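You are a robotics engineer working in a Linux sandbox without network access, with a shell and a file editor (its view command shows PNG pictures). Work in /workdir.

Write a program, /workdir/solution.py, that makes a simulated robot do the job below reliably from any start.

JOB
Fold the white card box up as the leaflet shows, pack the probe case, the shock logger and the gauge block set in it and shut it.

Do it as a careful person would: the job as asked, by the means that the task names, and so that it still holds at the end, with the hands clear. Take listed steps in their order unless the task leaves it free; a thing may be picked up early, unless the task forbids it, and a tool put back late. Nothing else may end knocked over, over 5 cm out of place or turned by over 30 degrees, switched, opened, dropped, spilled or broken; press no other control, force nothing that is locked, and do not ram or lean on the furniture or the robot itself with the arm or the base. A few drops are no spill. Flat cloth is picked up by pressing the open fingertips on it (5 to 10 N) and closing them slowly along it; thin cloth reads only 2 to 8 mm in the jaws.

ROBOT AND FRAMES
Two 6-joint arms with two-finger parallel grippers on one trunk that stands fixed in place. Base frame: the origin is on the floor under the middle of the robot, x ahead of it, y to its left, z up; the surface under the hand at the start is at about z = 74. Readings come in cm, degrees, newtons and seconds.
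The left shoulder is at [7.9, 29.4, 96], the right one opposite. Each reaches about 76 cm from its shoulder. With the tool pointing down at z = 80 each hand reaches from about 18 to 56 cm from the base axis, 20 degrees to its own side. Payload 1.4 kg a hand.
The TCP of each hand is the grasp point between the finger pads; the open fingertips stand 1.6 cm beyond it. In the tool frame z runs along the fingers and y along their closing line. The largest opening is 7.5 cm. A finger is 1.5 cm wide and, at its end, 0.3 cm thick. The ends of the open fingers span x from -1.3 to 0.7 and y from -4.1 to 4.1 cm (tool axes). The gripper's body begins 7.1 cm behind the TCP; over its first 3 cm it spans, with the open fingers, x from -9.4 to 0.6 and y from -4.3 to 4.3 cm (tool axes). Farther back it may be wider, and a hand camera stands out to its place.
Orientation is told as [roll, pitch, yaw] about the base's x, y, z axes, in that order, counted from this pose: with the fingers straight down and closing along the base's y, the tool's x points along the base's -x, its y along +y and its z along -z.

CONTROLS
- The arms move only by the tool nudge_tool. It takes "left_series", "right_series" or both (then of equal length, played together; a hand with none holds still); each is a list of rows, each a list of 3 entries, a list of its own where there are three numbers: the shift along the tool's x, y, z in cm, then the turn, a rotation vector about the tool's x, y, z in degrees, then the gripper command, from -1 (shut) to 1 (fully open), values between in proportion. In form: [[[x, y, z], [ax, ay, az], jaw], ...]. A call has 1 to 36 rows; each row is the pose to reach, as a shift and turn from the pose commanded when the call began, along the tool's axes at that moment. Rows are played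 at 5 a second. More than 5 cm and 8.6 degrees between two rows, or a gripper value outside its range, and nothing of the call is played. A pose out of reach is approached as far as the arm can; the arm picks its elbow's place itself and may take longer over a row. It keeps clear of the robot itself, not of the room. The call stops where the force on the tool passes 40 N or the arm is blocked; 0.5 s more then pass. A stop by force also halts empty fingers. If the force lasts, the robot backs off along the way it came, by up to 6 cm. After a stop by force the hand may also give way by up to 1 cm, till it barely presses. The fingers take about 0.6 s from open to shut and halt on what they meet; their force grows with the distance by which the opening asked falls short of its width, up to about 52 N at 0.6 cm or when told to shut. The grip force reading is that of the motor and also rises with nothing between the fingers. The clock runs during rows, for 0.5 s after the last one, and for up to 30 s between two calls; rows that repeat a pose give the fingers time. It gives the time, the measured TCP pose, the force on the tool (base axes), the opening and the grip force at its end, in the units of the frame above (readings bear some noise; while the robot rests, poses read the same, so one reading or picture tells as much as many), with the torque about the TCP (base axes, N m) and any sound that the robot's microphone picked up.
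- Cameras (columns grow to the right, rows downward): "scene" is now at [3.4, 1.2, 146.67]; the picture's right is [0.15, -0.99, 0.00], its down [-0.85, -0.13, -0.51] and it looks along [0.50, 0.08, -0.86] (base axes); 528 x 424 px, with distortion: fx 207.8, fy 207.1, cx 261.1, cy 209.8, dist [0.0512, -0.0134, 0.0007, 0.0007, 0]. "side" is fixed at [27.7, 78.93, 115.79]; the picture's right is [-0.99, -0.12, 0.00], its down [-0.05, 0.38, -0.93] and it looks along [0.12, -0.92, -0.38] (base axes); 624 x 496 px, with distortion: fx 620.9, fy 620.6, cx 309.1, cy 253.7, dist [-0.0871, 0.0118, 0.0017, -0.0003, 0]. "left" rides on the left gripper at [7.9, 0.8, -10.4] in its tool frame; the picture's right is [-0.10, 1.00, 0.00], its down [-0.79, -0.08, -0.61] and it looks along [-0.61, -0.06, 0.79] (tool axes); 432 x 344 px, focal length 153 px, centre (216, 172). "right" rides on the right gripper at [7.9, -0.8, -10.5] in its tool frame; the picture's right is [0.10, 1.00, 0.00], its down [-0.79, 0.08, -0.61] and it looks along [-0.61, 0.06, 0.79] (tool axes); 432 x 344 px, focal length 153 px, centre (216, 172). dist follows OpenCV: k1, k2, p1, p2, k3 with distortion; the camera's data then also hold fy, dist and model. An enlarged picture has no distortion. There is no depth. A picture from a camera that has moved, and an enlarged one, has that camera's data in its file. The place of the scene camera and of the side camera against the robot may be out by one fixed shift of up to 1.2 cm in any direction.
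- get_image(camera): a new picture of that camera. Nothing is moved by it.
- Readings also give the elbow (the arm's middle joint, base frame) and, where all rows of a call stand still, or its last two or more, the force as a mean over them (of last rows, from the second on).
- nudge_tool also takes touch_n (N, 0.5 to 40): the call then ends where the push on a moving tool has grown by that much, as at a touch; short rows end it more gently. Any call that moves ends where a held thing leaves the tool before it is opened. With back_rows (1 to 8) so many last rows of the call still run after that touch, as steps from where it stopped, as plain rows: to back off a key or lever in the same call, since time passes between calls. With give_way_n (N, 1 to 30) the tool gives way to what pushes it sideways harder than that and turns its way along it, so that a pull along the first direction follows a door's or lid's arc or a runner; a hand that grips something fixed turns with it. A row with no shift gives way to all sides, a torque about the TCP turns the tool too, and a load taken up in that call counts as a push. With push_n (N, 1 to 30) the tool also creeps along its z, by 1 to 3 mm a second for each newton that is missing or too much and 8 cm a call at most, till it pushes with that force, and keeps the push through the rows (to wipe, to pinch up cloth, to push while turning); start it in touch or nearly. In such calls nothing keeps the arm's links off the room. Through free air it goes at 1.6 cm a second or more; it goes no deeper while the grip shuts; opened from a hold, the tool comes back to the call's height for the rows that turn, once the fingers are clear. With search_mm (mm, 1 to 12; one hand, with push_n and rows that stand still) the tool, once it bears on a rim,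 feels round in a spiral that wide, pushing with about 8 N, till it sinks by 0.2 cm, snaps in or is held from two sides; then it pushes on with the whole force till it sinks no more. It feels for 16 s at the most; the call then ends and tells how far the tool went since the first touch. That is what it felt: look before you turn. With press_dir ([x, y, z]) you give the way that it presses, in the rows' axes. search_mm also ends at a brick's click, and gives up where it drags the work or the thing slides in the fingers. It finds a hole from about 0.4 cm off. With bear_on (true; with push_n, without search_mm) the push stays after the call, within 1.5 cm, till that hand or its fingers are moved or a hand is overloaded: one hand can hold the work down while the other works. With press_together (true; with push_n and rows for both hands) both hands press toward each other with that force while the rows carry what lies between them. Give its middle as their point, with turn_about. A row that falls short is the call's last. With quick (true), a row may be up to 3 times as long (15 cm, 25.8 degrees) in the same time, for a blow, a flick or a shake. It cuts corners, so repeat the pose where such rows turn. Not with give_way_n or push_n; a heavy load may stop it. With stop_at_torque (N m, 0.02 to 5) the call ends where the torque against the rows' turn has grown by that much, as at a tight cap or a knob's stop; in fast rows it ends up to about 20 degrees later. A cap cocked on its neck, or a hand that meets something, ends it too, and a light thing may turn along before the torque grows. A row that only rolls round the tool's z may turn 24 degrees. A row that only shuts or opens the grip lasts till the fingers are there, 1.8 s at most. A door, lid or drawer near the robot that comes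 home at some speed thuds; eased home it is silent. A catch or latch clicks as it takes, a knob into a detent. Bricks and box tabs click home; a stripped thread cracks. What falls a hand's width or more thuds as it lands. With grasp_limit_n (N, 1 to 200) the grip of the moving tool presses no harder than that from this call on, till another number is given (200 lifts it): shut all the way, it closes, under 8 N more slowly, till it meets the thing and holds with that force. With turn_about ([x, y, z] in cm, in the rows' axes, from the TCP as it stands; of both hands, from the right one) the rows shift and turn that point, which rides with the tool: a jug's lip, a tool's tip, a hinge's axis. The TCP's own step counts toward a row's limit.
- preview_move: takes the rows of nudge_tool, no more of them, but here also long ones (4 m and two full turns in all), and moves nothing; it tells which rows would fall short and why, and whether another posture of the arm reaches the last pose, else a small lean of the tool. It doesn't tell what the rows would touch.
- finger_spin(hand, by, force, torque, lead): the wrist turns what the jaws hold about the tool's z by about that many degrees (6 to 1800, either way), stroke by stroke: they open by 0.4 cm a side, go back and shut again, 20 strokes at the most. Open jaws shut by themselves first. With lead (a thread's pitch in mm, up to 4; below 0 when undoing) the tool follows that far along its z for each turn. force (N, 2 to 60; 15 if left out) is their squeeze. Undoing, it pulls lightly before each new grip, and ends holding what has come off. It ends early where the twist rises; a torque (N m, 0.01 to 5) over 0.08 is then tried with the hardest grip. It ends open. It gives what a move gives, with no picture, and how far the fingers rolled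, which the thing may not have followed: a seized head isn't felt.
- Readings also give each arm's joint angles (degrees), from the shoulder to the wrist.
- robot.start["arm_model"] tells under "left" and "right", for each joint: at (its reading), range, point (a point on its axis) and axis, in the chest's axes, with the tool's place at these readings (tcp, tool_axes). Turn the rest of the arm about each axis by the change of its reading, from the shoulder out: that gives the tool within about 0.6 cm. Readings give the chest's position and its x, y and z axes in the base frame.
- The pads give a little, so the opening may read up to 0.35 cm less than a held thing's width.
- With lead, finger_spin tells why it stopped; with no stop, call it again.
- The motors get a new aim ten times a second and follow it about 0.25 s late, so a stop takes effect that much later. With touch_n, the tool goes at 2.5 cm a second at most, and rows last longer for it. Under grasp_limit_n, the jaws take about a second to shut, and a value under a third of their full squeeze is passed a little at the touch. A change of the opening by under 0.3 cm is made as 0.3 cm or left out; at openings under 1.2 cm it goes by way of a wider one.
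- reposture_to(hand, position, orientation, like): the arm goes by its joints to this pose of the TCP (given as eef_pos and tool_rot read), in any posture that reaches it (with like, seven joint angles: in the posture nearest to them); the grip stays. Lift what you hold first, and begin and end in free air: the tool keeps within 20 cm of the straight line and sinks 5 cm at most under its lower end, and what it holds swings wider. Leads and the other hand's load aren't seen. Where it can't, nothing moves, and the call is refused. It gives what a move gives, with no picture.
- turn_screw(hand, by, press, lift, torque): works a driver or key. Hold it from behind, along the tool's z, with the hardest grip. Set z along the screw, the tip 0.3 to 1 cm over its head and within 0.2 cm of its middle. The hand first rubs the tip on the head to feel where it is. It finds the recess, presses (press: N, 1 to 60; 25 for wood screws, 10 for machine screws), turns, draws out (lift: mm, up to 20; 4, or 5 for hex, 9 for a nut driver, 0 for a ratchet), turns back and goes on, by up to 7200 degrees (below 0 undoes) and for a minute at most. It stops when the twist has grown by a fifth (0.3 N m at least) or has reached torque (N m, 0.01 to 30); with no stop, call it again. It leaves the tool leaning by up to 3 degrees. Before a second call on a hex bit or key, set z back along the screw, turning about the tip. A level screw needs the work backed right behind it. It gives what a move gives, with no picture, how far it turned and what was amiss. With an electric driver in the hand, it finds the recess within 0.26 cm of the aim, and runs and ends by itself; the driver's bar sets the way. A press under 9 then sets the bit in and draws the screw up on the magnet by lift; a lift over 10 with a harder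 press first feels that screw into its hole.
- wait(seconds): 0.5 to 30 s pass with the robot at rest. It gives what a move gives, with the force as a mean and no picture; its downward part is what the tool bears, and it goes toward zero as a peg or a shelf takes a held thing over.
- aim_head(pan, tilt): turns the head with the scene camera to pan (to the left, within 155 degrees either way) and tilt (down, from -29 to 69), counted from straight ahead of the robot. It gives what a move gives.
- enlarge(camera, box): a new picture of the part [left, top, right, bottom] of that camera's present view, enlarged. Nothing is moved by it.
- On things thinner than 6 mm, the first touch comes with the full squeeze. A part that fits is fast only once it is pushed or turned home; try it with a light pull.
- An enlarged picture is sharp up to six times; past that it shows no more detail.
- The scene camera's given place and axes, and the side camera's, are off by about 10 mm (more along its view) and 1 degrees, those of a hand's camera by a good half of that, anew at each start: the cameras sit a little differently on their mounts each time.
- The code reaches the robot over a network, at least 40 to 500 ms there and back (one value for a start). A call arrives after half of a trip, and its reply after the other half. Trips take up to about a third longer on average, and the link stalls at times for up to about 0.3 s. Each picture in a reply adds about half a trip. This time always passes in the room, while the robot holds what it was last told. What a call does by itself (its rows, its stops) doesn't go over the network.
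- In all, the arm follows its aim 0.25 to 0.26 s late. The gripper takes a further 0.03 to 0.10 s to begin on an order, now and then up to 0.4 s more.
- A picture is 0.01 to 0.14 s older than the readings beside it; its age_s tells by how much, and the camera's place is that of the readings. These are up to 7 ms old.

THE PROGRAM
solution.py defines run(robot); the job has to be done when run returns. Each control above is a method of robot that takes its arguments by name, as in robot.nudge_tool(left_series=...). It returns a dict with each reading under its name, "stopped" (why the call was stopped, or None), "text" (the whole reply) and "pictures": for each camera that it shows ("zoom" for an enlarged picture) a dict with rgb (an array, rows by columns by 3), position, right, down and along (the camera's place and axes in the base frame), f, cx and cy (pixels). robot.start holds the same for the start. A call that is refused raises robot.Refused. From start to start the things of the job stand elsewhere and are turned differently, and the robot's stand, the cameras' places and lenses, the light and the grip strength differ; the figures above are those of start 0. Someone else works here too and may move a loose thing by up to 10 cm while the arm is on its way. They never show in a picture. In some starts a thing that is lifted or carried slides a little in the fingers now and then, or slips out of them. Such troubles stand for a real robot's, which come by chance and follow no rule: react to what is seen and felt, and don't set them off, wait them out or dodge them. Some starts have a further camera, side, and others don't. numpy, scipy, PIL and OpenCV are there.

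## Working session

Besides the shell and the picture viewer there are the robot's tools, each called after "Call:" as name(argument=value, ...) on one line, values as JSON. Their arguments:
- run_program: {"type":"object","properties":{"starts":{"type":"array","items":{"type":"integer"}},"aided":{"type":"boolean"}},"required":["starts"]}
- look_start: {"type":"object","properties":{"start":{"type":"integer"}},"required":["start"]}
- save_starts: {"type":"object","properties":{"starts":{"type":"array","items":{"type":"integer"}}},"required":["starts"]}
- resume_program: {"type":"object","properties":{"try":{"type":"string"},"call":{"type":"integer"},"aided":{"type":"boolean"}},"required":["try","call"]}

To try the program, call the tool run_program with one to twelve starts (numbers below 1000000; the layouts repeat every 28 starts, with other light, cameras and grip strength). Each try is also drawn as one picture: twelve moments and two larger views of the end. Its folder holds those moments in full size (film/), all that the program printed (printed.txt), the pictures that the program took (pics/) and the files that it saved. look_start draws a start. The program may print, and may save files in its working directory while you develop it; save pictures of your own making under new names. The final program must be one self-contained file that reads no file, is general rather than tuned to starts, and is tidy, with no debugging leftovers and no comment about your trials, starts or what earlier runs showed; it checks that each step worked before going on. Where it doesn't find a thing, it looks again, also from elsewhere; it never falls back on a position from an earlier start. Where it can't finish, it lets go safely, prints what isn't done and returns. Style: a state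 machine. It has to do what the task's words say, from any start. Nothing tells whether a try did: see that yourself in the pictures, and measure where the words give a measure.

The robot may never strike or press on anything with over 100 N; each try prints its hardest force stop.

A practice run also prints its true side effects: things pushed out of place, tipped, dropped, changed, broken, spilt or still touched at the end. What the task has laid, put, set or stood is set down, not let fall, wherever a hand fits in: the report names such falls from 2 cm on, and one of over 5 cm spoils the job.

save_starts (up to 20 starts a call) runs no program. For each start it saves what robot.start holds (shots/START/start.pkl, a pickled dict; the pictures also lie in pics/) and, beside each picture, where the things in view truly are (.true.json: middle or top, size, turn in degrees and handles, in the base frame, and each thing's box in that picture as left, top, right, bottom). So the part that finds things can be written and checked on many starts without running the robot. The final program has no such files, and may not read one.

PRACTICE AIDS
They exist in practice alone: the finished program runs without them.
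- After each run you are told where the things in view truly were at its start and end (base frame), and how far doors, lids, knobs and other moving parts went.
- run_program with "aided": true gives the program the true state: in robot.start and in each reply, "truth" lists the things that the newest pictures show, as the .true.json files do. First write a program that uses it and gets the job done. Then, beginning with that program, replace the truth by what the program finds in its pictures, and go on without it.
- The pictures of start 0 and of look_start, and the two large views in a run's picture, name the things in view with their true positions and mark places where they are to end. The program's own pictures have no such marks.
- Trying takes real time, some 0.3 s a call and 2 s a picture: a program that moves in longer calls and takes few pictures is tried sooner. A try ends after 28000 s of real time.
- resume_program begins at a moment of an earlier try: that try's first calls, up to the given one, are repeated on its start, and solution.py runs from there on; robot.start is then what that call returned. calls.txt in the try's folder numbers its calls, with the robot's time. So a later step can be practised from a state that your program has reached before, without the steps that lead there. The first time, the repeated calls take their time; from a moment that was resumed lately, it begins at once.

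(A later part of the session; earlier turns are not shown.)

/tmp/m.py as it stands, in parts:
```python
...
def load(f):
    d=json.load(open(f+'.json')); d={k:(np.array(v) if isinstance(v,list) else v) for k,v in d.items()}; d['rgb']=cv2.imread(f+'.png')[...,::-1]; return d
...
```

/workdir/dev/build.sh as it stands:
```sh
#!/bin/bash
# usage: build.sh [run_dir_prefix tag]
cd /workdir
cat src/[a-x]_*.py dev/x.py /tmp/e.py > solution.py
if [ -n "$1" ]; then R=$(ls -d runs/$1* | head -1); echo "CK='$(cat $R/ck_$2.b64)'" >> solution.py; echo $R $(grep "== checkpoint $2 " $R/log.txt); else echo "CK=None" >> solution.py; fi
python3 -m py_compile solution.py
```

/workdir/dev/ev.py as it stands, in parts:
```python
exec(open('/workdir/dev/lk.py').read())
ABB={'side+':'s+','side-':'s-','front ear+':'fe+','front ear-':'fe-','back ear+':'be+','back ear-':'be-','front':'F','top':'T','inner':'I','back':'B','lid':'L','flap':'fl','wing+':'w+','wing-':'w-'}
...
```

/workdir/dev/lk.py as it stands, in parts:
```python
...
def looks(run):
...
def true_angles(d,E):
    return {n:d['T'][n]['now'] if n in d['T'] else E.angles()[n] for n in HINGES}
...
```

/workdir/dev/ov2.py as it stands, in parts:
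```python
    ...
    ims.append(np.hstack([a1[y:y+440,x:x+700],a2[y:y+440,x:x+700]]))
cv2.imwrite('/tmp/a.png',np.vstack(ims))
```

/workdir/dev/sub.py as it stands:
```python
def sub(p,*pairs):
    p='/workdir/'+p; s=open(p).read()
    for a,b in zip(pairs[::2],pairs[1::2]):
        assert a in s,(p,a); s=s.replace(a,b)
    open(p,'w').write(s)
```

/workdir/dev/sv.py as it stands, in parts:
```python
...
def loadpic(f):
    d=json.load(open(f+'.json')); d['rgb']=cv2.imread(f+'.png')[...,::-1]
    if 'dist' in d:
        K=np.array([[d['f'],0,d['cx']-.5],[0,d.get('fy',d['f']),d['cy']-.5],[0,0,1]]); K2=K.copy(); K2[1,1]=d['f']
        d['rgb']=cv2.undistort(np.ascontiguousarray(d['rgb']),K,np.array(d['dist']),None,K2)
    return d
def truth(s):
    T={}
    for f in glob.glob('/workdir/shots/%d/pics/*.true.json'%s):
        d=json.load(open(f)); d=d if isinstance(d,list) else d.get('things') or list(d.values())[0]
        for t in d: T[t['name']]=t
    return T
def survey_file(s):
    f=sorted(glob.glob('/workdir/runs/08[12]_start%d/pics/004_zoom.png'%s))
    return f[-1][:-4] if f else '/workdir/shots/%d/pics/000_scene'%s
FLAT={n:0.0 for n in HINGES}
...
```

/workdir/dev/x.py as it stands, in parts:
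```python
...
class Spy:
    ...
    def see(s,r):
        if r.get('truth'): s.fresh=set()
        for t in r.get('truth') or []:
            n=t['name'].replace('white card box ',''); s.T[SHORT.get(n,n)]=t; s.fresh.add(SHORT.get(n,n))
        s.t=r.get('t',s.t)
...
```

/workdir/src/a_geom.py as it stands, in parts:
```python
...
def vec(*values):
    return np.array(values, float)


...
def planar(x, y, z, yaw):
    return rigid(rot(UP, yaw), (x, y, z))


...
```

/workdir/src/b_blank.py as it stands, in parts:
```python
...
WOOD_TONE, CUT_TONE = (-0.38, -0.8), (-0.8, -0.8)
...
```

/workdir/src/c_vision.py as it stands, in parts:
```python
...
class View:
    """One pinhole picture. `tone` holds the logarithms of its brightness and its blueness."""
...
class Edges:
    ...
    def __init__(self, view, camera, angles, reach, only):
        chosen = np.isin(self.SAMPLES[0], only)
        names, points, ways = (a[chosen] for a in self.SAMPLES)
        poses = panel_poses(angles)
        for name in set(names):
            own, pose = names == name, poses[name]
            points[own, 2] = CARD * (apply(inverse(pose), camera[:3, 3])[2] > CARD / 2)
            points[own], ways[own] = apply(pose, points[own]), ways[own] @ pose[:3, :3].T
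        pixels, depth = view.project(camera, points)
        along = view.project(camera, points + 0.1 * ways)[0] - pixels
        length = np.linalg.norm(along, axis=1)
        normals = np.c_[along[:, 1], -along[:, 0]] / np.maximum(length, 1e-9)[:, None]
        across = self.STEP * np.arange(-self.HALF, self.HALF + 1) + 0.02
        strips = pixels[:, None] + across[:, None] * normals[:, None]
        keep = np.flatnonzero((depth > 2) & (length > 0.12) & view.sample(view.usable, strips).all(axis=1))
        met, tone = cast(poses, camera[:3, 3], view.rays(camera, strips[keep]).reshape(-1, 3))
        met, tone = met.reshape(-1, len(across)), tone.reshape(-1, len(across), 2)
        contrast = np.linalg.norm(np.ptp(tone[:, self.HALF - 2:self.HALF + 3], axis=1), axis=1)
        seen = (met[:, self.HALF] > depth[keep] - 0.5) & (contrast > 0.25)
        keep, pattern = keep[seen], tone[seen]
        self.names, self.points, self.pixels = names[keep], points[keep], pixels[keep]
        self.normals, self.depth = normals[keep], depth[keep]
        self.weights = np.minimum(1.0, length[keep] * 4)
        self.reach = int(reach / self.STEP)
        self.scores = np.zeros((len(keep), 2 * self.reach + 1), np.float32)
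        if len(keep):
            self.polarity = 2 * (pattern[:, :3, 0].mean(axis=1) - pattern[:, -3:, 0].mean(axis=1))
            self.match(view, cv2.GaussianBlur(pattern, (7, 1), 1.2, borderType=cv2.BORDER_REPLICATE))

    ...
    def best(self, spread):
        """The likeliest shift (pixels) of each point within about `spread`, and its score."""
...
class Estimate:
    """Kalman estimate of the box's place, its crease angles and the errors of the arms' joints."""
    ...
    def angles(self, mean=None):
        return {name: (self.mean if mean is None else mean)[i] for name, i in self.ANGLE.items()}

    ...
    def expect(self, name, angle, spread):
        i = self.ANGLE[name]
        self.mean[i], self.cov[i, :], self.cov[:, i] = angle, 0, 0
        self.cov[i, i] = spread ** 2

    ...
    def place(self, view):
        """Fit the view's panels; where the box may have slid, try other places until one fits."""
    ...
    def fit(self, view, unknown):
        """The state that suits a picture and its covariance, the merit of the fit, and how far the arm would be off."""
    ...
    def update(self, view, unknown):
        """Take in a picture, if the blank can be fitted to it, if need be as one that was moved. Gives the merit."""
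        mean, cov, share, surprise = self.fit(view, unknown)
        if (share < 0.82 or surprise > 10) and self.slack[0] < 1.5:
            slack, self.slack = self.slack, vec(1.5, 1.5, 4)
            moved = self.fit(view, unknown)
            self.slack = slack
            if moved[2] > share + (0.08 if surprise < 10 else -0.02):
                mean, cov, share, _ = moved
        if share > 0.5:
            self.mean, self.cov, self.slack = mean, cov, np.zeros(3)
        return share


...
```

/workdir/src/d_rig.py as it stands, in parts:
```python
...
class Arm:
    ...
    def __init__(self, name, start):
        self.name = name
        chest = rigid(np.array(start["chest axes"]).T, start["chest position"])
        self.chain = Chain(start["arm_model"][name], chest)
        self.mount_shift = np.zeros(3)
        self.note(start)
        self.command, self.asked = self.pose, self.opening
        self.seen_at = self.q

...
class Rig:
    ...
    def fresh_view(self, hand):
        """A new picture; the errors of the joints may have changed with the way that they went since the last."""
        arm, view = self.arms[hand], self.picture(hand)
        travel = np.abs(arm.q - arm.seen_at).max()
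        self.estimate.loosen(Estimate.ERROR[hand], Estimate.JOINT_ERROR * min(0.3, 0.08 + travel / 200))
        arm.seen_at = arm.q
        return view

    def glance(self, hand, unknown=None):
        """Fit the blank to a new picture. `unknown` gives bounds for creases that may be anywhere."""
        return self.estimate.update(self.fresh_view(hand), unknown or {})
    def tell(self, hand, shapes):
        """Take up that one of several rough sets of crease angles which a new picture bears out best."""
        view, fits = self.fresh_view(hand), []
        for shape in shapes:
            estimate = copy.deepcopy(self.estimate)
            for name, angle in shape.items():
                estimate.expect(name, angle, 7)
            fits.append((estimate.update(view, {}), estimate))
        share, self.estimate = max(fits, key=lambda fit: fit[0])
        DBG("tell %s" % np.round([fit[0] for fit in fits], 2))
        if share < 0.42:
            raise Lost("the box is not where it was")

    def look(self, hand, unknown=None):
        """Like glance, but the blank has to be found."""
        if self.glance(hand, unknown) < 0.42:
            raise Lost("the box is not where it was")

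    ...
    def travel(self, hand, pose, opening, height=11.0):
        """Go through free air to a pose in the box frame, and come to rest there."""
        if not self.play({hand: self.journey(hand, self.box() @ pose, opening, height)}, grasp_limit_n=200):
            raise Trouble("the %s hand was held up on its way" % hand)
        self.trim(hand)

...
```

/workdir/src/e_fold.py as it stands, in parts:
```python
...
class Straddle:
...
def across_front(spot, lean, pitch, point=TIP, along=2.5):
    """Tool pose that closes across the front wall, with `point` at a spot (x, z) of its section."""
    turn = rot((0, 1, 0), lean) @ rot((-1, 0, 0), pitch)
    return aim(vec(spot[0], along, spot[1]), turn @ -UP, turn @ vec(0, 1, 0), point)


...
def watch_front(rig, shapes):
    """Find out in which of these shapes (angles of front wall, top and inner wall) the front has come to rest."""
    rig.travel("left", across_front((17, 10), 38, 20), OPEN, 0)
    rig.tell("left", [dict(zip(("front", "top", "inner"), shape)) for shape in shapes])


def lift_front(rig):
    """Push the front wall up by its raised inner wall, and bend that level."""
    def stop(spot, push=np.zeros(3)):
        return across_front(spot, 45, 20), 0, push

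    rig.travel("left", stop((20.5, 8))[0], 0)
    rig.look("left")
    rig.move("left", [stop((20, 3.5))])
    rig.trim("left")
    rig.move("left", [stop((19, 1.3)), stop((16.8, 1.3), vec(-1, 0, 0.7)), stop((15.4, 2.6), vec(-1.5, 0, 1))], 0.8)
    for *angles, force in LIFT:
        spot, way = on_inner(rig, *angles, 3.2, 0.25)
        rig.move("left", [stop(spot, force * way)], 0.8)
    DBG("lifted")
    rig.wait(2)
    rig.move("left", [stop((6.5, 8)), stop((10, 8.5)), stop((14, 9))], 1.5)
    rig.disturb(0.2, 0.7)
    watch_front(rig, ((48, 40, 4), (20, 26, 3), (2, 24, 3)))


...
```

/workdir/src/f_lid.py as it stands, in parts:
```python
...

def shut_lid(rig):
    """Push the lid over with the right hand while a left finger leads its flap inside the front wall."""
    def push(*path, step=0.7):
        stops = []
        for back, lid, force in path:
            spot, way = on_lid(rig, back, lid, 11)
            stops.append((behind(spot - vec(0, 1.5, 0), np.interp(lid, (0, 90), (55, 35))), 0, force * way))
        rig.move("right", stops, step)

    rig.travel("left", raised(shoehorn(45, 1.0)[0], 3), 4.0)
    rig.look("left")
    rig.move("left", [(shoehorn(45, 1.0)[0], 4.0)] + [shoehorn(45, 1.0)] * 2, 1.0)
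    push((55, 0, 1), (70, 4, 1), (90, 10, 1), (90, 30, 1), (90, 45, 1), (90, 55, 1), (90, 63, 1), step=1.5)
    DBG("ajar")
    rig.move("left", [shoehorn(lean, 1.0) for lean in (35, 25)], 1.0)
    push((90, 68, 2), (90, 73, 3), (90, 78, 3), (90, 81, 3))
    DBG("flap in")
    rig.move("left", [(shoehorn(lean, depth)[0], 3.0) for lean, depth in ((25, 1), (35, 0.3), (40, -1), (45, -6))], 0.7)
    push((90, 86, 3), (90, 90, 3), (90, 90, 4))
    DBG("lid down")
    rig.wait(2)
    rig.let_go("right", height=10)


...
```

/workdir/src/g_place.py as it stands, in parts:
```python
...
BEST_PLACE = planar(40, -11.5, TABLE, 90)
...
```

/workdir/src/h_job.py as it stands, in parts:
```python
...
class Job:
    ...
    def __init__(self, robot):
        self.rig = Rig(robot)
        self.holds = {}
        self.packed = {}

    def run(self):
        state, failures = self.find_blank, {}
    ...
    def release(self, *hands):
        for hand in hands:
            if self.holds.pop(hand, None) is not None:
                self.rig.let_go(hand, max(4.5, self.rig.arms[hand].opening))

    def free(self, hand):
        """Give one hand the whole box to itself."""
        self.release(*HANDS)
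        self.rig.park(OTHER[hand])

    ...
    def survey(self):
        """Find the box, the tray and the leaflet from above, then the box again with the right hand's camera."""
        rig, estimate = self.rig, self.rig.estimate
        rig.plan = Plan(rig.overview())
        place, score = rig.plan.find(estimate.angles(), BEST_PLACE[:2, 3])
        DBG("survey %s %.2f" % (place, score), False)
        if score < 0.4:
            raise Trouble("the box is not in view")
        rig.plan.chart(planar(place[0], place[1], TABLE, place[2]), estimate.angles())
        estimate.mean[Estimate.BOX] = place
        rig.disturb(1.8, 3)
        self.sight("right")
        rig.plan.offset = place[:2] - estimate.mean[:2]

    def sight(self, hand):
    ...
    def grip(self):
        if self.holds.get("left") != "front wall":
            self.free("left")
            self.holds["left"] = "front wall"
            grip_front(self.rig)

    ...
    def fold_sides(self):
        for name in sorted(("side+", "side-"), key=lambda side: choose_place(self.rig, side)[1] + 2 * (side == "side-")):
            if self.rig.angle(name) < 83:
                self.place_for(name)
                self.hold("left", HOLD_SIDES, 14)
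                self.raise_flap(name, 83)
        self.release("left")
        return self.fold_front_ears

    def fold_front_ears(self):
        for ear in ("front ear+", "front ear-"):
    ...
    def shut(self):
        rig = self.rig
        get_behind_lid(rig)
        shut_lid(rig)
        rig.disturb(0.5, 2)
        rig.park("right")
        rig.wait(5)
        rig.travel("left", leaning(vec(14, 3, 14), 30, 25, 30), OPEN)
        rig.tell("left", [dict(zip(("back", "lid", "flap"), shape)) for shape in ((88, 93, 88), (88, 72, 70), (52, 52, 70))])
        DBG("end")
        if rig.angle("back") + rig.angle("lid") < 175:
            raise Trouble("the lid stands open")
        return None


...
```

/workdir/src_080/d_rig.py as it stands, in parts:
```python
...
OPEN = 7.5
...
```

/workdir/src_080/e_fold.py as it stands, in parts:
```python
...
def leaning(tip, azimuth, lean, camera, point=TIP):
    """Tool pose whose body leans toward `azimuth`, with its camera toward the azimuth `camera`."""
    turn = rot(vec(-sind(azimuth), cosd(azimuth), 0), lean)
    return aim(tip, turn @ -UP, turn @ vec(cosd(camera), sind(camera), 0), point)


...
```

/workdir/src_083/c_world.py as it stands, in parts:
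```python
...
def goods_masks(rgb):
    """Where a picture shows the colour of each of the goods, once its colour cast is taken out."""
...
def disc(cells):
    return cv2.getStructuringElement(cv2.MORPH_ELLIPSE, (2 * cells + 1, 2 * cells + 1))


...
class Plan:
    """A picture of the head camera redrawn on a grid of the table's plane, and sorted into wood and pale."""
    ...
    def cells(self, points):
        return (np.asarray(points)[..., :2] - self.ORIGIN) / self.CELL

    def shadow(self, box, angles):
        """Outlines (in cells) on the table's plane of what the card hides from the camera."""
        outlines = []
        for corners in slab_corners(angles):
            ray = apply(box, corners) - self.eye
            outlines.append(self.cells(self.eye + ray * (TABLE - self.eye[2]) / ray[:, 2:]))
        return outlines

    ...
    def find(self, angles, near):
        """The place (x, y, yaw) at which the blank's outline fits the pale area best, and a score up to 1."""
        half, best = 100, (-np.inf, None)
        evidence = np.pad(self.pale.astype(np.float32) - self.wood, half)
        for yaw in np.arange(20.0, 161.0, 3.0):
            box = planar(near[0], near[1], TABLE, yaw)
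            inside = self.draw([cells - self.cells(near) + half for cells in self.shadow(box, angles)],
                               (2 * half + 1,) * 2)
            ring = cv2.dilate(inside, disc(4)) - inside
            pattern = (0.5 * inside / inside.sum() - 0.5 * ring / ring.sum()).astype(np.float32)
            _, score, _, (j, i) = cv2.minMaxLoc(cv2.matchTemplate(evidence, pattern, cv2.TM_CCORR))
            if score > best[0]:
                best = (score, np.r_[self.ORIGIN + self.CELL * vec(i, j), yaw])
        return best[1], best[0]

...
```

```bash
cd /workdir; for s in 9 18; do awk '/checkpoint fold_wings/{on=1} /checkpoint raise_back/{on=0} on' runs/085_start$s/log.txt | sed 's/ s[+-]=[-0-9?()]*//g; s/ [fb]e[+-]=[-0-9?()]*//g; s/ [FTI]=[-0-9?()]*//g; s/; the commanded.*//' | awk '/look/{k=$NF $(NF-1); if(k==p) next; p=k} {print}' | cut -c1-150; done; grep -n "^31[4-8]\|^33[89]" runs/085_start9/calls.txt | cut -c1-250
```

```text
== checkpoint fold_wings_and_flap call 257 t 580 real 765
580 #257 place wing+: [ 40.  -12.3  90.4] 1.1 -> [ 40. -11.  90.] 0.5
588 #260 look l m0.79 box 40.4 -13.2 y89 t0 (-0.1 +0.6 +1)|
597 #265 look r m0.97 box 40.4 -13.2 y89 t0 (-0.1 +0.7 +1)|
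599 #267 look r m0.93 box 40.4 -13.2 y89 t0 (-0.1 +0.7 +0)|
611 #272 look r m0.95 box 40.4 -13.2 y88 t0 (-0.0 +0.9 +0)| w+=18(7)
613 #274 look r m0.91 box 40.4 -13.2 y88 t0 (-0.0 +0.9 +0)| w+=18(8)
627 #279 look r m0.94 box 40.3 -13.2 y88 t0 (+0.1 +0.9 +0)| w+=30(1)
641 #286 look r m0.96 box 40.2 -13.3 y87 t0 (+0.1 +1.0 +0)| w+=46
659 #294 look r m0.92 box 40.2 -13.4 y87 t0 (-0.0 +1.1 +0)| w+=72
667 #300 crushed: l [ 2.7 -2.7  0.3] [2.6 3.3 0.3] w6.0 g0 F[ 1  0 16] r [-21.    6.    1.4] [-20.9  -1.4   0.7] w7.5 g1 F[0 4 4]  w+=158(72)
678 #304 look r m0.96 box 40.2 -13.4 y87 t0 (-0.1 +1.1 +0)| w+=94
678 #304 place wing-: [ 40.1 -12.3  87.5] 1.4 -> [ 40. -11.  90.] 0.5
680 #306 look r m0.98 box 40.2 -13.4 y87 t0 (+0.1 +1.0 +0)| w+=94?
695 #313 look r m0.97 box 40.3 -13.4 y87 t0 (+0.0 +0.9 +0)| w+=94? w-=14(4)
697 #315 look r m0.94 box 40.3 -13.4 y87 t0 (+0.1 +0.8 +0)| w+=94? w-=14(7)
   >> #317 stopped in row 1 (left hand): the force on the tool passed its limit at 40 N (the readings are from after the stop)
707 #321 look r m0.97 box 40.3 -13.5 y87 t0 (-0.1 +0.8 +0)| w+=94? w-=15(2)
722 #328 look r m0.98 box 40.2 -13.5 y87 t0 (-0.0 +0.7 +0)| w+=94? w-=22(2)
724 #330 look r m0.87 box 40.2 -13.5 y87 t0 (-0.0 +0.7 +0)| w+=94? w-=22(1)
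737 #335 look r m0.97 box 40.3 -13.5 y87 t0 (-0.1 +0.5 +0)| w+=94? w-=28
   >> #339 stopped in row 9 (right hand): the arm was blocked (hand on something outside)
755 #343 look r m0.97 box 40.2 -13.6 y87 t0 (-0.2 +0.5 +0)| w+=94? w-=39
773 #351 look r m0.94 box 40.2 -13.6 y87 t0 (-0.3 +0.5 +0)| w+=94? w-=75
782 #357 crushed: l [ 2.8 -2.5  0.2] [2.5 3.4 0.3] w6.0 g0 F[ 1 -1 18] r [-21.4   1.7   0.3] [-21.3  -5.8   1. ] w7.5 g1 F[ 0 -4  8]  w+=93 w-=156(76)
794 #361 look r m0.95 box 40.2 -13.6 y86 t0 (-0.4 +0.6 +1)| w+=93? w-=93
794 #361 place flap: [ 39.8 -13.   87. ] 1.5 -> [ 40. -11.  90.] 0.5
798 #363 look r m0.84 box 40.2 -13.6 y86 t0 (-0.4 +0.5 +1)| w+=93 w-=93?
== checkpoint fold_wings_and_flap call 248 t 624 real 808
624 #248 place wing+: [ 40.4 -11.2  89. ] 1.1 -> [ 40. -11.  90.] 0.5
632 #251 look l m0.76 box 39.9 -11.6 y89 t0 (+0.4 +0.4 +0)|
646 #256 look r m0.93 box 39.9 -11.7 y89 t0 (+0.5 +0.5 +1)|
648 #258 look r m0.92 box 39.9 -11.7 y89 t0 (+0.4 +0.4 +1)|
662 #263 look r m0.91 box 39.9 -11.7 y89 t0 (+0.3 +0.6 +0)| w+=17(10)
664 #265 look r m0.93 box 39.9 -11.7 y89 t0 (+0.4 +0.6 +0)| w+=17(11)
679 #270 look r m0.94 box 39.8 -11.8 y88 t0 (+0.4 +0.7 +1)| w+=34(1)
695 #277 look r m0.91 box 39.7 -11.9 y87 t0 (+0.4 +0.7 +1)| w+=57
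705 #283 crushed: l [ 2.5 -3.3  0.3] [2.3 2.7 0.4] w6.0 g0 F[ 2  1 18] r [-21.5   5.8   1.5] [-21.4  -1.6   0.6] w7.5 g0 F[-1  3  5]  w+=150(59)
717 #287 look r m0.91 box 39.7 -11.9 y88 t0 (+0.3 +0.7 +1)| w+=89
717 #287 place wing-: [ 40.  -11.2  88.6] 1.4 -> [ 40. -11.  90.] 0.5
720 #289 look r m0.97 box 39.7 -11.9 y88 t0 (+0.6 +0.7 +0)| w+=89?
737 #296 look r m0.97 box 39.8 -12.0 y88 t0 (+0.6 +0.6 +0)| w+=89? w-=15(3)
739 #298 look r m0.82 box 39.8 -12.0 y88 t0 (+0.7 +0.6 +0)| w+=89? w-=15(5)
   >> #300 stopped in row 7 (right hand): the arm was blocked (hand on something outside)
756 #304 look r m0.97 box 40.2 -12.3 y89 t0 (+0.4 +0.6 +0)| w+=89? w-=20(4)
758 #306 look r m0.81 box 40.2 -12.3 y89 t0 (+0.4 +0.5 +0)| w+=89? w-=20(6)
   >> #308 stopped in row 9 (right hand): the arm was blocked (hand on something outside)
775 #312 look r m0.97 box 40.2 -12.4 y89 t0 (+0.4 +0.4 +0)| w+=89? w-=37
   >> #317 stopped in row 7 (right hand): the arm was blocked
796 #321 look r m0.97 box 40.2 -12.6 y89 t0 (+0.4 +0.4 +0)| w+=89? w-=72
806 #327 crushed: l [ 3.1 -3.3  0.3] [2.9 2.6 0.3] w6.0 g0 F[-1 -2 16] r [-21.6   0.8   0.3] [-21.5  -6.7   0.9] w7.5 g0 F[ 0 -6  7]  w+=89 w-=160(73)
819 #331 look r m0.89 box 40.0 -12.6 y88 t0 (+0.4 +0.4 +1)| w+=89? w-=96
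819 #331 place flap: [ 40.4 -12.2  88.5] 0.7 -> [ 40. -11.  90.] 0.5
824 #333 look r m0.83 box 40.0 -12.6 y88 t0 (+0.5 +0.5 +1)| w+=89 w-=96?
   >> #352 stopped in row 3 (right hand): the held thing left the tool
878 #356 look r m0.82 box 40.1 -12.7 y88 t0 (+0.5 +0.6 +1)| fl=74 w+=89 w-=95?
314:314 697.6 s nudge_tool
315:315 697.7 s get_image
316:316 700.2 s nudge_tool
317:317 702.1 s nudge_tool
318:318 703.3 s nudge_tool
338:338 742.6 s nudge_tool
339:339 750.3 s nudge_tool
```

```bash
cd /workdir; python3 - <<'E'
exec(open('/workdir/dev/sub.py').read())
sub('src/c_vision.py','''        self.weights = np.minimum(1.0, length[keep] * 4)
''','''        plain = (pattern[..., 0].max(axis=1) < -0.2) & ~np.all(pattern == np.float32(CUT_TONE), axis=2).any(axis=1)
        self.weights = np.minimum(1.0, length[keep] * 4) * np.where(plain, 0.4, 1.0)
''','''if moved[2] > share + (0.08 if surprise < 10 else -0.02):''','''if moved[2] > max(0.65, share + (0.08 if surprise < 10 else -0.02)):''',
'        if share > 0.5:','        if share > 0.45:')
sub('src/d_rig.py','''        arm.seen_at = arm.q
        return view
''','''        arm.seen_at = arm.q
        goods = np.any(list(goods_masks(view.rgb).values()), axis=0).astype(np.uint8)
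        view.usable &= 1 - cv2.dilate(cv2.morphologyEx(goods, cv2.MORPH_OPEN, disc(2)), disc(2))
        return view
''','''        """Take up that one of several rough sets of crease angles which a new picture bears out best."""''',
'''        """Take up that one of several rough sets of crease angles which a new picture bears out; in doubt the first."""''',
'''        share, self.estimate = max(fits, key=lambda fit: fit[0])
''','''        share, self.estimate = max(fits, key=lambda fit: fit[0] + 0.1 * (fit is fits[0]))
''','if share < 0.42:','if share < 0.35:','unknown) < 0.42:','unknown) < 0.35:')
sub('src/e_fold.py','across_front((17, 10), 38, 20), OPEN, 0)','across_front((12.5, 11.5), 10, 20), OPEN, 0)','stop((10, 8.5)), stop((14, 9))]','stop((10, 9.5))]')
sub('src/f_lid.py','''def shut_lid(rig):''','''def watch_lid(rig, shapes):
    """Find out in which of these shapes (angles of back wall, lid and flap) the lid has come to rest."""
    rig.travel("left", across_front((10, 11), 30, 20, along=0.5), OPEN)
    rig.tell("left", [dict(zip(("back", "lid", "flap"), shape)) for shape in shapes])


def shut_lid(rig):''')
sub('src/h_job.py','''        self.release("left")
        rig.estimate.expect("lid", 4, 4)
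        rig.look("left", {"back": (0, 90)})
''','''        self.free("left")
        watch_lid(rig, ((43, 6), (25, 4), (8, 3)))
''','''        rig.travel("left", leaning(vec(14, 3, 14), 30, 25, 30), OPEN)
        rig.tell("left", [dict(zip(("back", "lid", "flap"), shape)) for shape in ((88, 93, 88), (88, 72, 70), (52, 52, 70))])
''','''        watch_lid(rig, ((88, 93, 88), (88, 72, 70), (52, 52, 70), (45, 25, 70)))
''')
E
cat > /tmp/t.py <<'E'
exec(open('/workdir/dev/lk.py').read())
np.set_printoptions(precision=2,suppress=True)
ims=[]
for run in ('085_start0','085_start18','085_start9','085_start16'):
    fs=sorted(glob.glob('/workdir/runs/%s/pics/*zoom*.png'%run),key=lambda f:int(os.path.basename(f).split('_')[0]))
    f=[f for f in fs if json.load(open(f[:-4]+'.json'))['position'][2]>130][-1]
    d=looks(run)[-1]; E=Estimate(); E.mean=d['mean']; A=true_angles(d,E); b=d['T']['white card box']
    P=Plan(View(loadpic(f[:-4]))); pl,sc=P.find(A,vec(40,-12)); print(run,pl,sc,b['centre'],b['yaw']%360-90)
    im=P.rgb.astype(np.uint8).copy(); im2=np.dstack([P.wood,P.pale,P.pale]).astype(np.uint8)*200
    for o in P.shadow(planar(pl[0],pl[1],74,pl[2]),A): cv2.polylines(im2,[o[:,::-1].round().astype(np.int32)],True,(0,0,255),1)
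    ims.append(np.vstack([im[20:170,40:300],im2[20:170,40:300]]))
cv2.imwrite('/tmp/a.png',cv2.resize(np.hstack(ims)[...,::-1],None,fx=1.7,fy=1.7))
E
python3 /tmp/t.py
```

```text
085_start0 [40.  -8.8 86. ] 0.6647534370422363 [40.1, -11.1, 74.1] 89.0
085_start18 [ 41.2 -13.2  80. ] 0.6022851467132568 [40.6, -12.4, 74.1] 86.0
085_start9 [ 40.4 -13.6  89. ] 0.6599892377853394 [40.8, -11.9, 74.1] 88.0
085_start16 [ 41.2 -18.4  83. ] 0.8185688257217407 [37.9, -18.0, 74.1] 84.0
```

View /tmp/a.png

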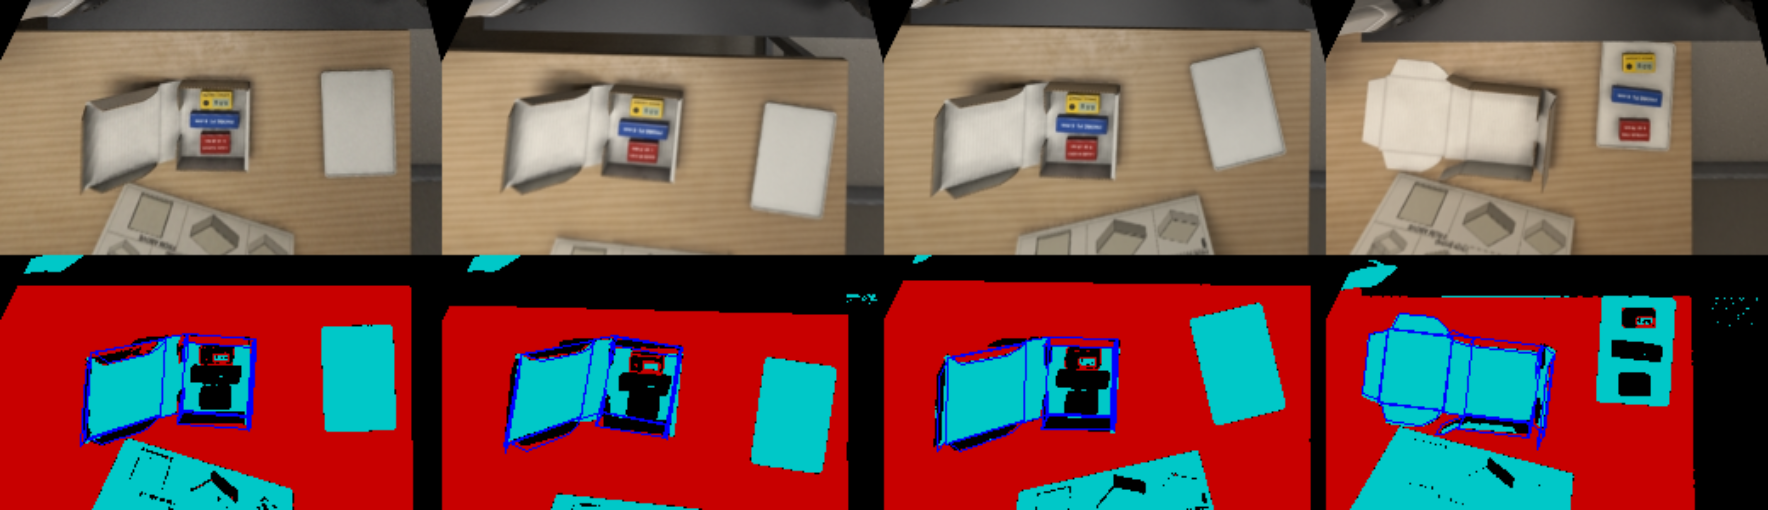

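```bash
cd /workdir; python3 - <<'E'
exec(open('/workdir/dev/sub.py').read())
sub('src/c_world.py','''        """The place (x, y, yaw) at which the blank's outline fits the pale area best, and a score up to 1."""
        half, best = 100, (-np.inf, None)
        evidence = np.pad(self.pale.astype(np.float32) - self.wood, half)
''','''        """The place (x, y, yaw), not too far from `near`, at which the blank's outline fits best, and a score up to 1."""
        half, best = 100, (-np.inf, None)
        evidence = np.pad(np.float32(0.5 * (self.pale * 1.0 + self.seen) - 1.5 * self.wood), half)
        close = np.linalg.norm(np.stack(np.indices(self.SHAPE), axis=-1) - self.cells(near), axis=2) < 26 / self.CELL
''','cv2.minMaxLoc(cv2.matchTemplate(evidence, pattern, cv2.TM_CCORR))','cv2.minMaxLoc(close * cv2.matchTemplate(evidence, pattern, cv2.TM_CCORR))')
sub('src/h_job.py','rig.plan.find(estimate.angles(), BEST_PLACE[:2, 3])','rig.plan.find(estimate.angles(), self.last_seen)',
'''        rig.plan.offset = place[:2] - estimate.mean[:2]
''','''        rig.plan.offset, self.last_seen = place[:2] - estimate.mean[:2], place[:2]
''','''        self.holds = {}
        self.packed = {}
''','''        self.holds = {}
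        self.packed = {}
        self.last_seen = BEST_PLACE[:2, 3]
''')
sub('src/h_job.py','rig.plan.find(estimate.angles(), self.last_seen)','rig.plan.find(estimate.angles(), BEST_PLACE[:2, 3])',
'''        rig.plan.offset, self.last_seen = place[:2] - estimate.mean[:2], place[:2]
''','''        rig.plan.offset = place[:2] - estimate.mean[:2]
''','''        self.last_seen = BEST_PLACE[:2, 3]
''','')
E
python3 /tmp/t.py; cat > /tmp/t3.py <<'E'
exec(open('/workdir/dev/plan.py').read().split("AFTER=")[0])
for s in range(28):
    try: v=View(loadpic(survey_file(s)))
    except Exception as e: print(s,'none'); continue
    pl,sc=Plan(v).find(FLAT,vec(40,-11.5)); b=truth(s)['white card box']; print(s,(pl-(*b['centre'][:2],b['yaw']%360-90)).round(0),round(sc,2),end=' | ')
E
python3 /tmp/t3.py; dev/build.sh
```

```text
085_start0 [38.8 -8.8 89. ] 0.7336012125015259 [40.1, -11.1, 74.1] 89.0
085_start18 [ 40.8 -13.2  80. ] 0.654112696647644 [40.6, -12.4, 74.1] 86.0
085_start9 [ 40.8 -13.6  89. ] 0.6962267756462097 [40.8, -11.9, 74.1] 88.0
085_start16 [ 41.2 -18.4  83. ] 0.8298956155776978 [37.9, -18.0, 74.1] 84.0
0 [-0.  2. -1.] 0.7 | 1 [0. 1. 0.] 0.81 | 2 [-1.  1.  1.] 0.88 | 3 [-0.  2.  0.] 0.8 | 4 [-2.  2. -1.] 0.71 | 5 [1. 1. 0.] 0.78 | 6 [-0. -0.  1.] 0.84 | 7 [ 1.  0. -1.] 0.64 | 8 [1. 2. 1.] 0.95 | 9 [-0. -2.  1.] 0.59 | 10 [0. 0. 1.] 0.56 | 11 [-2.  1.  1.] 0.9 | 12 [-2.  0. -1.] 0.82 | 13 [ 3. -2.  0.] 0.62 | 14 [-2.  0. -1.] 0.84 | 15 [ 1. -1.  1.] 0.81 | 16 [ 3. -0. -1.] 0.77 | 17 [ 2. -1.  1.] 0.95 | 18 [ 1. -0. -1.] 0.93 | 19 [-0.  1. -1.] 0.84 | 20 [-1. -1. -2.] 0.66 | 21 [0. 2. 0.] 0.78 | 22 [ 2. -1. -2.] 0.68 | 23 [0. 0. 2.] 0.84 | 24 [-0.  0. -1.] 0.7 | 25 [-0.  1.  0.] 0.82 | 26 [-3. -1.  1.] 0.83 | 27 [ 1. -1.  1.] 0.71 | 
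```

Call:
run_program(starts=[0,16,8,12], aided=true)

```text
start 0: the program ran to its end; ended at 1166 s after 469 calls; force stops 0; side effects: none; picture: runs/086_start0/film.png
truly, at the start (base frame, cm): white card box middle [39.1, -13.5, 74.1], turned 180.0 degrees; probe case middle [40.9, 23.1, 75.4], turned -91.0 degrees; white card box inside top [39.1, -13.7, 74.3], turned 180.0 degrees; shock logger middle [33.2, 22.9, 75.4], turned -84.0 degrees; gauge block set middle [48.6, 23.4, 75.3], turned -86.0 degrees; white card box right front ear middle [27.6, -2.6, 74.1], turned to -0.0 degrees (shut 90.0, open 0.0); white card box right side middle [27.5, -13.4, 74.1], turned to 0.0 degrees (shut 90.0, open 0.0); white card box front wall middle [39.2, -2.9, 74.1], turned to -0.0 degrees (shut 90.0, open 0.0); white card box wall top middle [39.2, -0.1, 74.1], turned to -0.0 degrees (shut 90.0, open 0.0); goods tray middle [40.9, 23.1, 74.5], turned -88.0 degrees; white card box inner wall middle [39.2, 2.7, 74.1], turned to 0.0 degrees (shut 90.0, open 0.0); white card box right back ear middle [27.4, -24.0, 74.1], turned to 0.0 degrees (shut 90.0, open 0.0); white card box back wall middle [39.0, -24.1, 74.1], turned to -0.0 degrees (shut 90.0, open 0.0); white card box left front ear middle [50.8, -2.8, 74.1], turned to -0.0 degrees (shut 90.0, open 0.0); white card box left side middle [50.7, -13.6, 74.1], turned to 0.0 degrees (shut 90.0, open 0.0); white card box right lid wing middle [28.3, -34.4, 74.1], turned to 0.0 degrees (shut 90.0, open 0.0)
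truly, at the end (base frame, cm): white card box middle [39.8, -10.0, 74.1], turned -179.0 degrees; probe case middle [39.7, -9.9, 75.3], turned -89.0 degrees; white card box inside top [39.8, -10.2, 74.3], turned -179.0 degrees; shock logger middle [34.7, -9.3, 75.3], turned -89.0 degrees; gauge block set middle [44.7, -9.1, 75.2], turned -88.0 degrees; goods tray middle [40.9, 23.1, 74.5], turned -88.0 degrees
truly, parts that move: white card box right front ear turns from 90 (shut) to 0 (open) degrees: -0 at the start, -29.1 to 154.7 on the way, 89.6 at the end; white card box right side turns from 90 (shut) to 0 (open) degrees: 0 at the start, 0 to 148.7 on the way, 89.5 at the end; white card box front wall turns from 90 (shut) to 0 (open) degrees: -0 at the start, -0.1 to 91.5 on the way, 89.5 at the end; white card box wall top turns from 90 (shut) to 0 (open) degrees: -0 at the start, -0.3 to 97.8 on the way, 81.6 at the end; white card box inner wall turns from 90 (shut) to 0 (open) degrees: 0 at the start, -1.2 to 109.6 on the way, 97.5 at the end; white card box right back ear turns from 90 (shut) to 0 (open) degrees: 0 at the start, -29.6 to 152.9 on the way, 89.4 at the end; white card box back wall turns from 90 (shut) to 0 (open) degrees: -0 at the start, -0.4 to 90.5 on the way, 87.6 at the end; white card box left front ear turns from 90 (shut) to 0 (open) degrees: -0 at the start, -43.3 to 152 on the way, 89.6 at the end

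start 16: the program ran to its end; ended at 1273 s after 517 calls; force stops 2, the hardest at 40 N; side effects: none; picture: runs/086_start16/film.png
truly, at the start (base frame, cm): white card box middle [32.5, -22.8, 74.1], turned -174.0 degrees; probe case middle [31.3, 12.7, 75.4], turned -97.0 degrees; white card box inside top [32.6, -23.0, 74.3], turned -174.0 degrees; shock logger middle [23.6, 13.2, 75.4], turned -90.0 degrees; gauge block set middle [39.0, 12.2, 75.3], turned -92.0 degrees; white card box front wall middle [31.5, -12.2, 74.1], turned to -0.0 degrees (shut 90.0, open 0.0); white card box wall top middle [31.2, -9.4, 74.1], turned to -0.0 degrees (shut 90.0, open 0.0); white card box left side middle [44.1, -21.7, 74.1], turned to 0.0 degrees (shut 90.0, open 0.0); goods tray middle [31.3, 12.7, 74.5], turned -94.0 degrees; white card box left front ear middle [43.0, -11.0, 74.1], turned to -0.0 degrees (shut 90.0, open 0.0); white card box inner wall middle [31.0, -6.7, 74.1], turned to 0.0 degrees (shut 90.0, open 0.0); white card box right side middle [21.0, -23.9, 74.1], turned to 0.0 degrees (shut 90.0, open 0.0); white card box back wall middle [33.6, -33.4, 74.1], turned to -0.0 degrees (shut 90.0, open 0.0); white card box right front ear middle [19.9, -13.2, 74.1], turned to -0.0 degrees (shut 90.0, open 0.0); white card box left back ear middle [45.1, -32.2, 74.1], turned to 0.0 degrees (shut 90.0, open 0.0); white card box right back ear middle [22.0, -34.4, 74.1], turned to 0.0 degrees (shut 90.0, open 0.0)
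truly, at the end (base frame, cm): white card box middle [40.7, -10.2, 74.1], turned 177.0 degrees; probe case middle [40.4, -10.4, 75.3], turned -92.0 degrees; white card box inside top [40.7, -10.4, 74.3], turned 177.0 degrees; shock logger middle [35.6, -9.6, 75.3], turned -92.0 degrees; gauge block set middle [45.7, -9.8, 75.2], turned -90.0 degrees; goods tray middle [31.3, 12.7, 74.5], turned -94.0 degrees
truly, parts that move: white card box front wall turns from 90 (shut) to 0 (open) degrees: -0 at the start, -2.1 to 90.7 on the way, 89.5 at the end; white card box wall top turns from 90 (shut) to 0 (open) degrees: -0 at the start, -0.3 to 98.1 on the way, 83.2 at the end; white card box left side turns from 90 (shut) to 0 (open) degrees: 0 at the start, 0 to 151.1 on the way, 89.6 at the end; white card box left front ear turns from 90 (shut) to 0 (open) degrees: -0 at the start, -38.3 to 153.8 on the way, 89.6 at the end; white card box inner wall turns from 90 (shut) to 0 (open) degrees: 0 at the start, -1.3 to 106.4 on the way, 95.9 at the end; white card box right side turns from 90 (shut) to 0 (open) degrees: 0 at the start, 0 to 148.8 on the way, 90 at the end; white card box back wall turns from 90 (shut) to 0 (open) degrees: -0 at the start, -0.8 to 90.5 on the way, 87.6 at the end; white card box right front ear turns from 90 (shut) to 0 (open) degrees: -0 at the start, -29.7 to 150.9 on the way, 89.6 at the end

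start 8: the program ran to its end; ended at 500 s after 201 calls; force stops 0; side effects: none; picture: runs/086_start8/film.png
truly, at the start (base frame, cm): white card box middle [50.6, -22.5, 74.1], turned 169.0 degrees; probe case middle [48.4, 9.7, 75.4], turned 98.0 degrees; white card box inside top [50.6, -22.6, 74.3], turned 169.0 degrees; shock logger middle [55.9, 11.2, 75.4], turned 105.0 degrees; gauge block set middle [40.8, 8.3, 75.3], turned 103.0 degrees; white card box right side middle [39.2, -20.3, 74.1], turned to 0.0 degrees (shut 90.0, open 0.0); white card box right front ear middle [41.2, -9.8, 74.1], turned to -0.0 degrees (shut 90.0, open 0.0); white card box right back ear middle [37.3, -30.7, 74.1], turned to 0.0 degrees (shut 90.0, open 0.0); white card box front wall middle [52.6, -12.0, 74.1], turned to -0.0 degrees (shut 90.0, open 0.0); white card box back wall middle [48.6, -32.9, 74.1], turned to -0.0 degrees (shut 90.0, open 0.0); white card box wall top middle [53.1, -9.3, 74.1], turned to -0.0 degrees (shut 90.0, open 0.0); white card box inner wall middle [53.6, -6.6, 74.1], turned to -0.0 degrees (shut 90.0, open 0.0); white card box right lid wing middle [36.3, -41.2, 74.1], turned to 0.0 degrees (shut 90.0, open 0.0); white card box lid middle [46.8, -42.8, 74.1], turned to 0.0 degrees (shut 90.0, open 0.0); white card box left side middle [62.0, -24.6, 74.1], turned to 0.0 degrees (shut 90.0, open 0.0); white card box left front ear middle [64.0, -14.0, 74.1], turned to -0.0 degrees (shut 90.0, open 0.0)
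truly, at the end (base frame, cm): white card box middle [39.5, -21.4, 74.1], turned 178.0 degrees; probe case middle [48.4, 9.7, 75.4], turned 98.0 degrees; white card box inside top [39.5, -21.6, 74.3], turned 178.0 degrees; shock logger middle [55.9, 11.2, 75.4], turned 105.0 degrees; gauge block set middle [40.8, 8.3, 75.3], turned 103.0 degrees; white card box right lid wing middle [28.4, -42.2, 74.2], turned to 0.0 degrees (shut 90.0, open 0.0); white card box lid flap middle [38.7, -51.8, 74.2], turned to 0.0 degrees (shut 90.0, open 0.0); white card box right back ear middle [29.2, -31.6, 76.6], turned to -16.2 degrees (shut 90.0, open 0.0); white card box lid middle [38.9, -42.2, 74.2], turned to -0.0 degrees (shut 90.0, open 0.0); white card box back wall middle [39.2, -32.1, 74.1], turned to 0.0 degrees (shut 90.0, open 0.0); white card box left lid wing middle [49.5, -42.8, 74.2], turned to 0.1 degrees (shut 90.0, open 0.0); white card box right side middle [30.3, -21.2, 76.6], turned to 88.4 degrees (shut 90.0, open 0.0)
truly, parts that move: white card box right side turns from 90 (shut) to 0 (open) degrees: 0 at the start, 0 to 150 on the way, 88.4 at the end; white card box right front ear turns from 90 (shut) to 0 (open) degrees: -0 at the start, -34.3 to 153.1 on the way, 86.2 at the end; white card box right back ear turns from 90 (shut) to 0 (open) degrees: 0 at the start, -34.8 to 0.1 on the way, -16.2 at the end; white card box front wall turns from 90 (shut) to 0 (open) degrees: -0 at the start, -0 to 0.2 on the way, 0.1 at the end; white card box back wall turns from 90 (shut) to 0 (open) degrees: -0 at the start, -0.5 to 0.2 on the way, 0 at the end; white card box wall top turns from 90 (shut) to 0 (open) degrees: -0 at the start, -0.2 to 0.1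 on the way, 0 at the end; white card box inner wall turns from 90 (shut) to 0 (open) degrees: -0 at the start, -0 to 0.2 on the way, 0.1 at the end; white card box right lid wing turns from 90 (shut) to 0 (open) degrees: 0 at the start, 0 to 0.1 on the way, 0 at the end
Not done from this step on: fold front ears (the box is not where it was).

start 12: the program ran to its end; ended at 1039 s after 467 calls; force stops 1, the hardest at 40 N; side effects: none; picture: runs/086_start12/film.png
truly, at the start (base frame, cm): white card box middle [39.9, -6.8, 74.1], turned 165.0 degrees; probe case middle [47.3, 26.3, 75.4], turned 174.0 degrees; white card box inside top [39.9, -7.0, 74.3], turned 165.0 degrees; shock logger middle [47.7, 34.0, 75.4], turned -179.0 degrees; gauge block set middle [47.0, 18.6, 75.3], turned 179.0 degrees; white card box right side middle [28.7, -3.8, 74.1], turned to 0.0 degrees (shut 90.0, open 0.0); white card box right back ear middle [25.9, -14.0, 74.1], turned to 0.0 degrees (shut 90.0, open 0.0); white card box right front ear middle [31.6, 6.6, 74.1], turned to -0.0 degrees (shut 90.0, open 0.0); white card box back wall middle [37.1, -17.1, 74.1], turned to -0.0 degrees (shut 90.0, open 0.0); white card box front wall middle [42.7, 3.4, 74.1], turned to -0.0 degrees (shut 90.0, open 0.0); white card box wall top middle [43.5, 6.1, 74.1], turned to -0.0 degrees (shut 90.0, open 0.0); white card box inner wall middle [44.2, 8.7, 74.1], turned to 0.0 degrees (shut 90.0, open 0.0); white card box right lid wing middle [24.1, -24.3, 74.1], turned to 0.0 degrees (shut 90.0, open 0.0); white card box lid middle [34.4, -26.8, 74.1], turned to 0.0 degrees (shut 90.0, open 0.0); white card box left side middle [51.1, -9.9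, 74.1], turned to 0.0 degrees (shut 90.0, open 0.0); white card box left back ear middle [48.3, -20.1, 74.1], turned to 0.0 degrees (shut 90.0, open 0.0)
truly, at the end (base frame, cm): white card box middle [42.5, -10.7, 74.1], turned 178.0 degrees; probe case middle [42.7, -10.6, 75.3], turned 88.0 degrees; white card box inside top [42.5, -10.8, 74.3], turned 178.0 degrees; shock logger middle [37.5, -10.0, 75.3], turned 89.0 degrees; gauge block set middle [47.8, -10.2, 75.2], turned 88.0 degrees; goods tray middle [47.3, 26.3, 74.5], turned 177.0 degrees
truly, parts that move: white card box right side turns from 90 (shut) to 0 (open) degrees: 0 at the start, 0 to 149 on the way, 89.3 at the end; white card box right back ear turns from 90 (shut) to 0 (open) degrees: 0 at the start, -31 to 155.5 on the way, 90.2 at the end; white card box right front ear turns from 90 (shut) to 0 (open) degrees: -0 at the start, -30.5 to 149.9 on the way, 89.6 at the end; white card box back wall turns from 90 (shut) to 0 (open) degrees: -0 at the start, -0.4 to 90.6 on the way, 87.5 at the end; white card box front wall turns from 90 (shut) to 0 (open) degrees: -0 at the start, -0.1 to 90.9 on the way, 89.5 at the end; white card box wall top turns from 90 (shut) to 0 (open) degrees: -0 at the start, -0.3 to 98.2 on the way, 82.2 at the end; white card box inner wall turns from 90 (shut) to 0 (open) degrees: 0 at the start, -1.2 to 107.2 on the way, 96.9 at the end; white card box right lid wing turns from 90 (shut) to 0 (open) degrees: 0 at the start, 0 to 155.8 on the way, 91.9 at the end
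```

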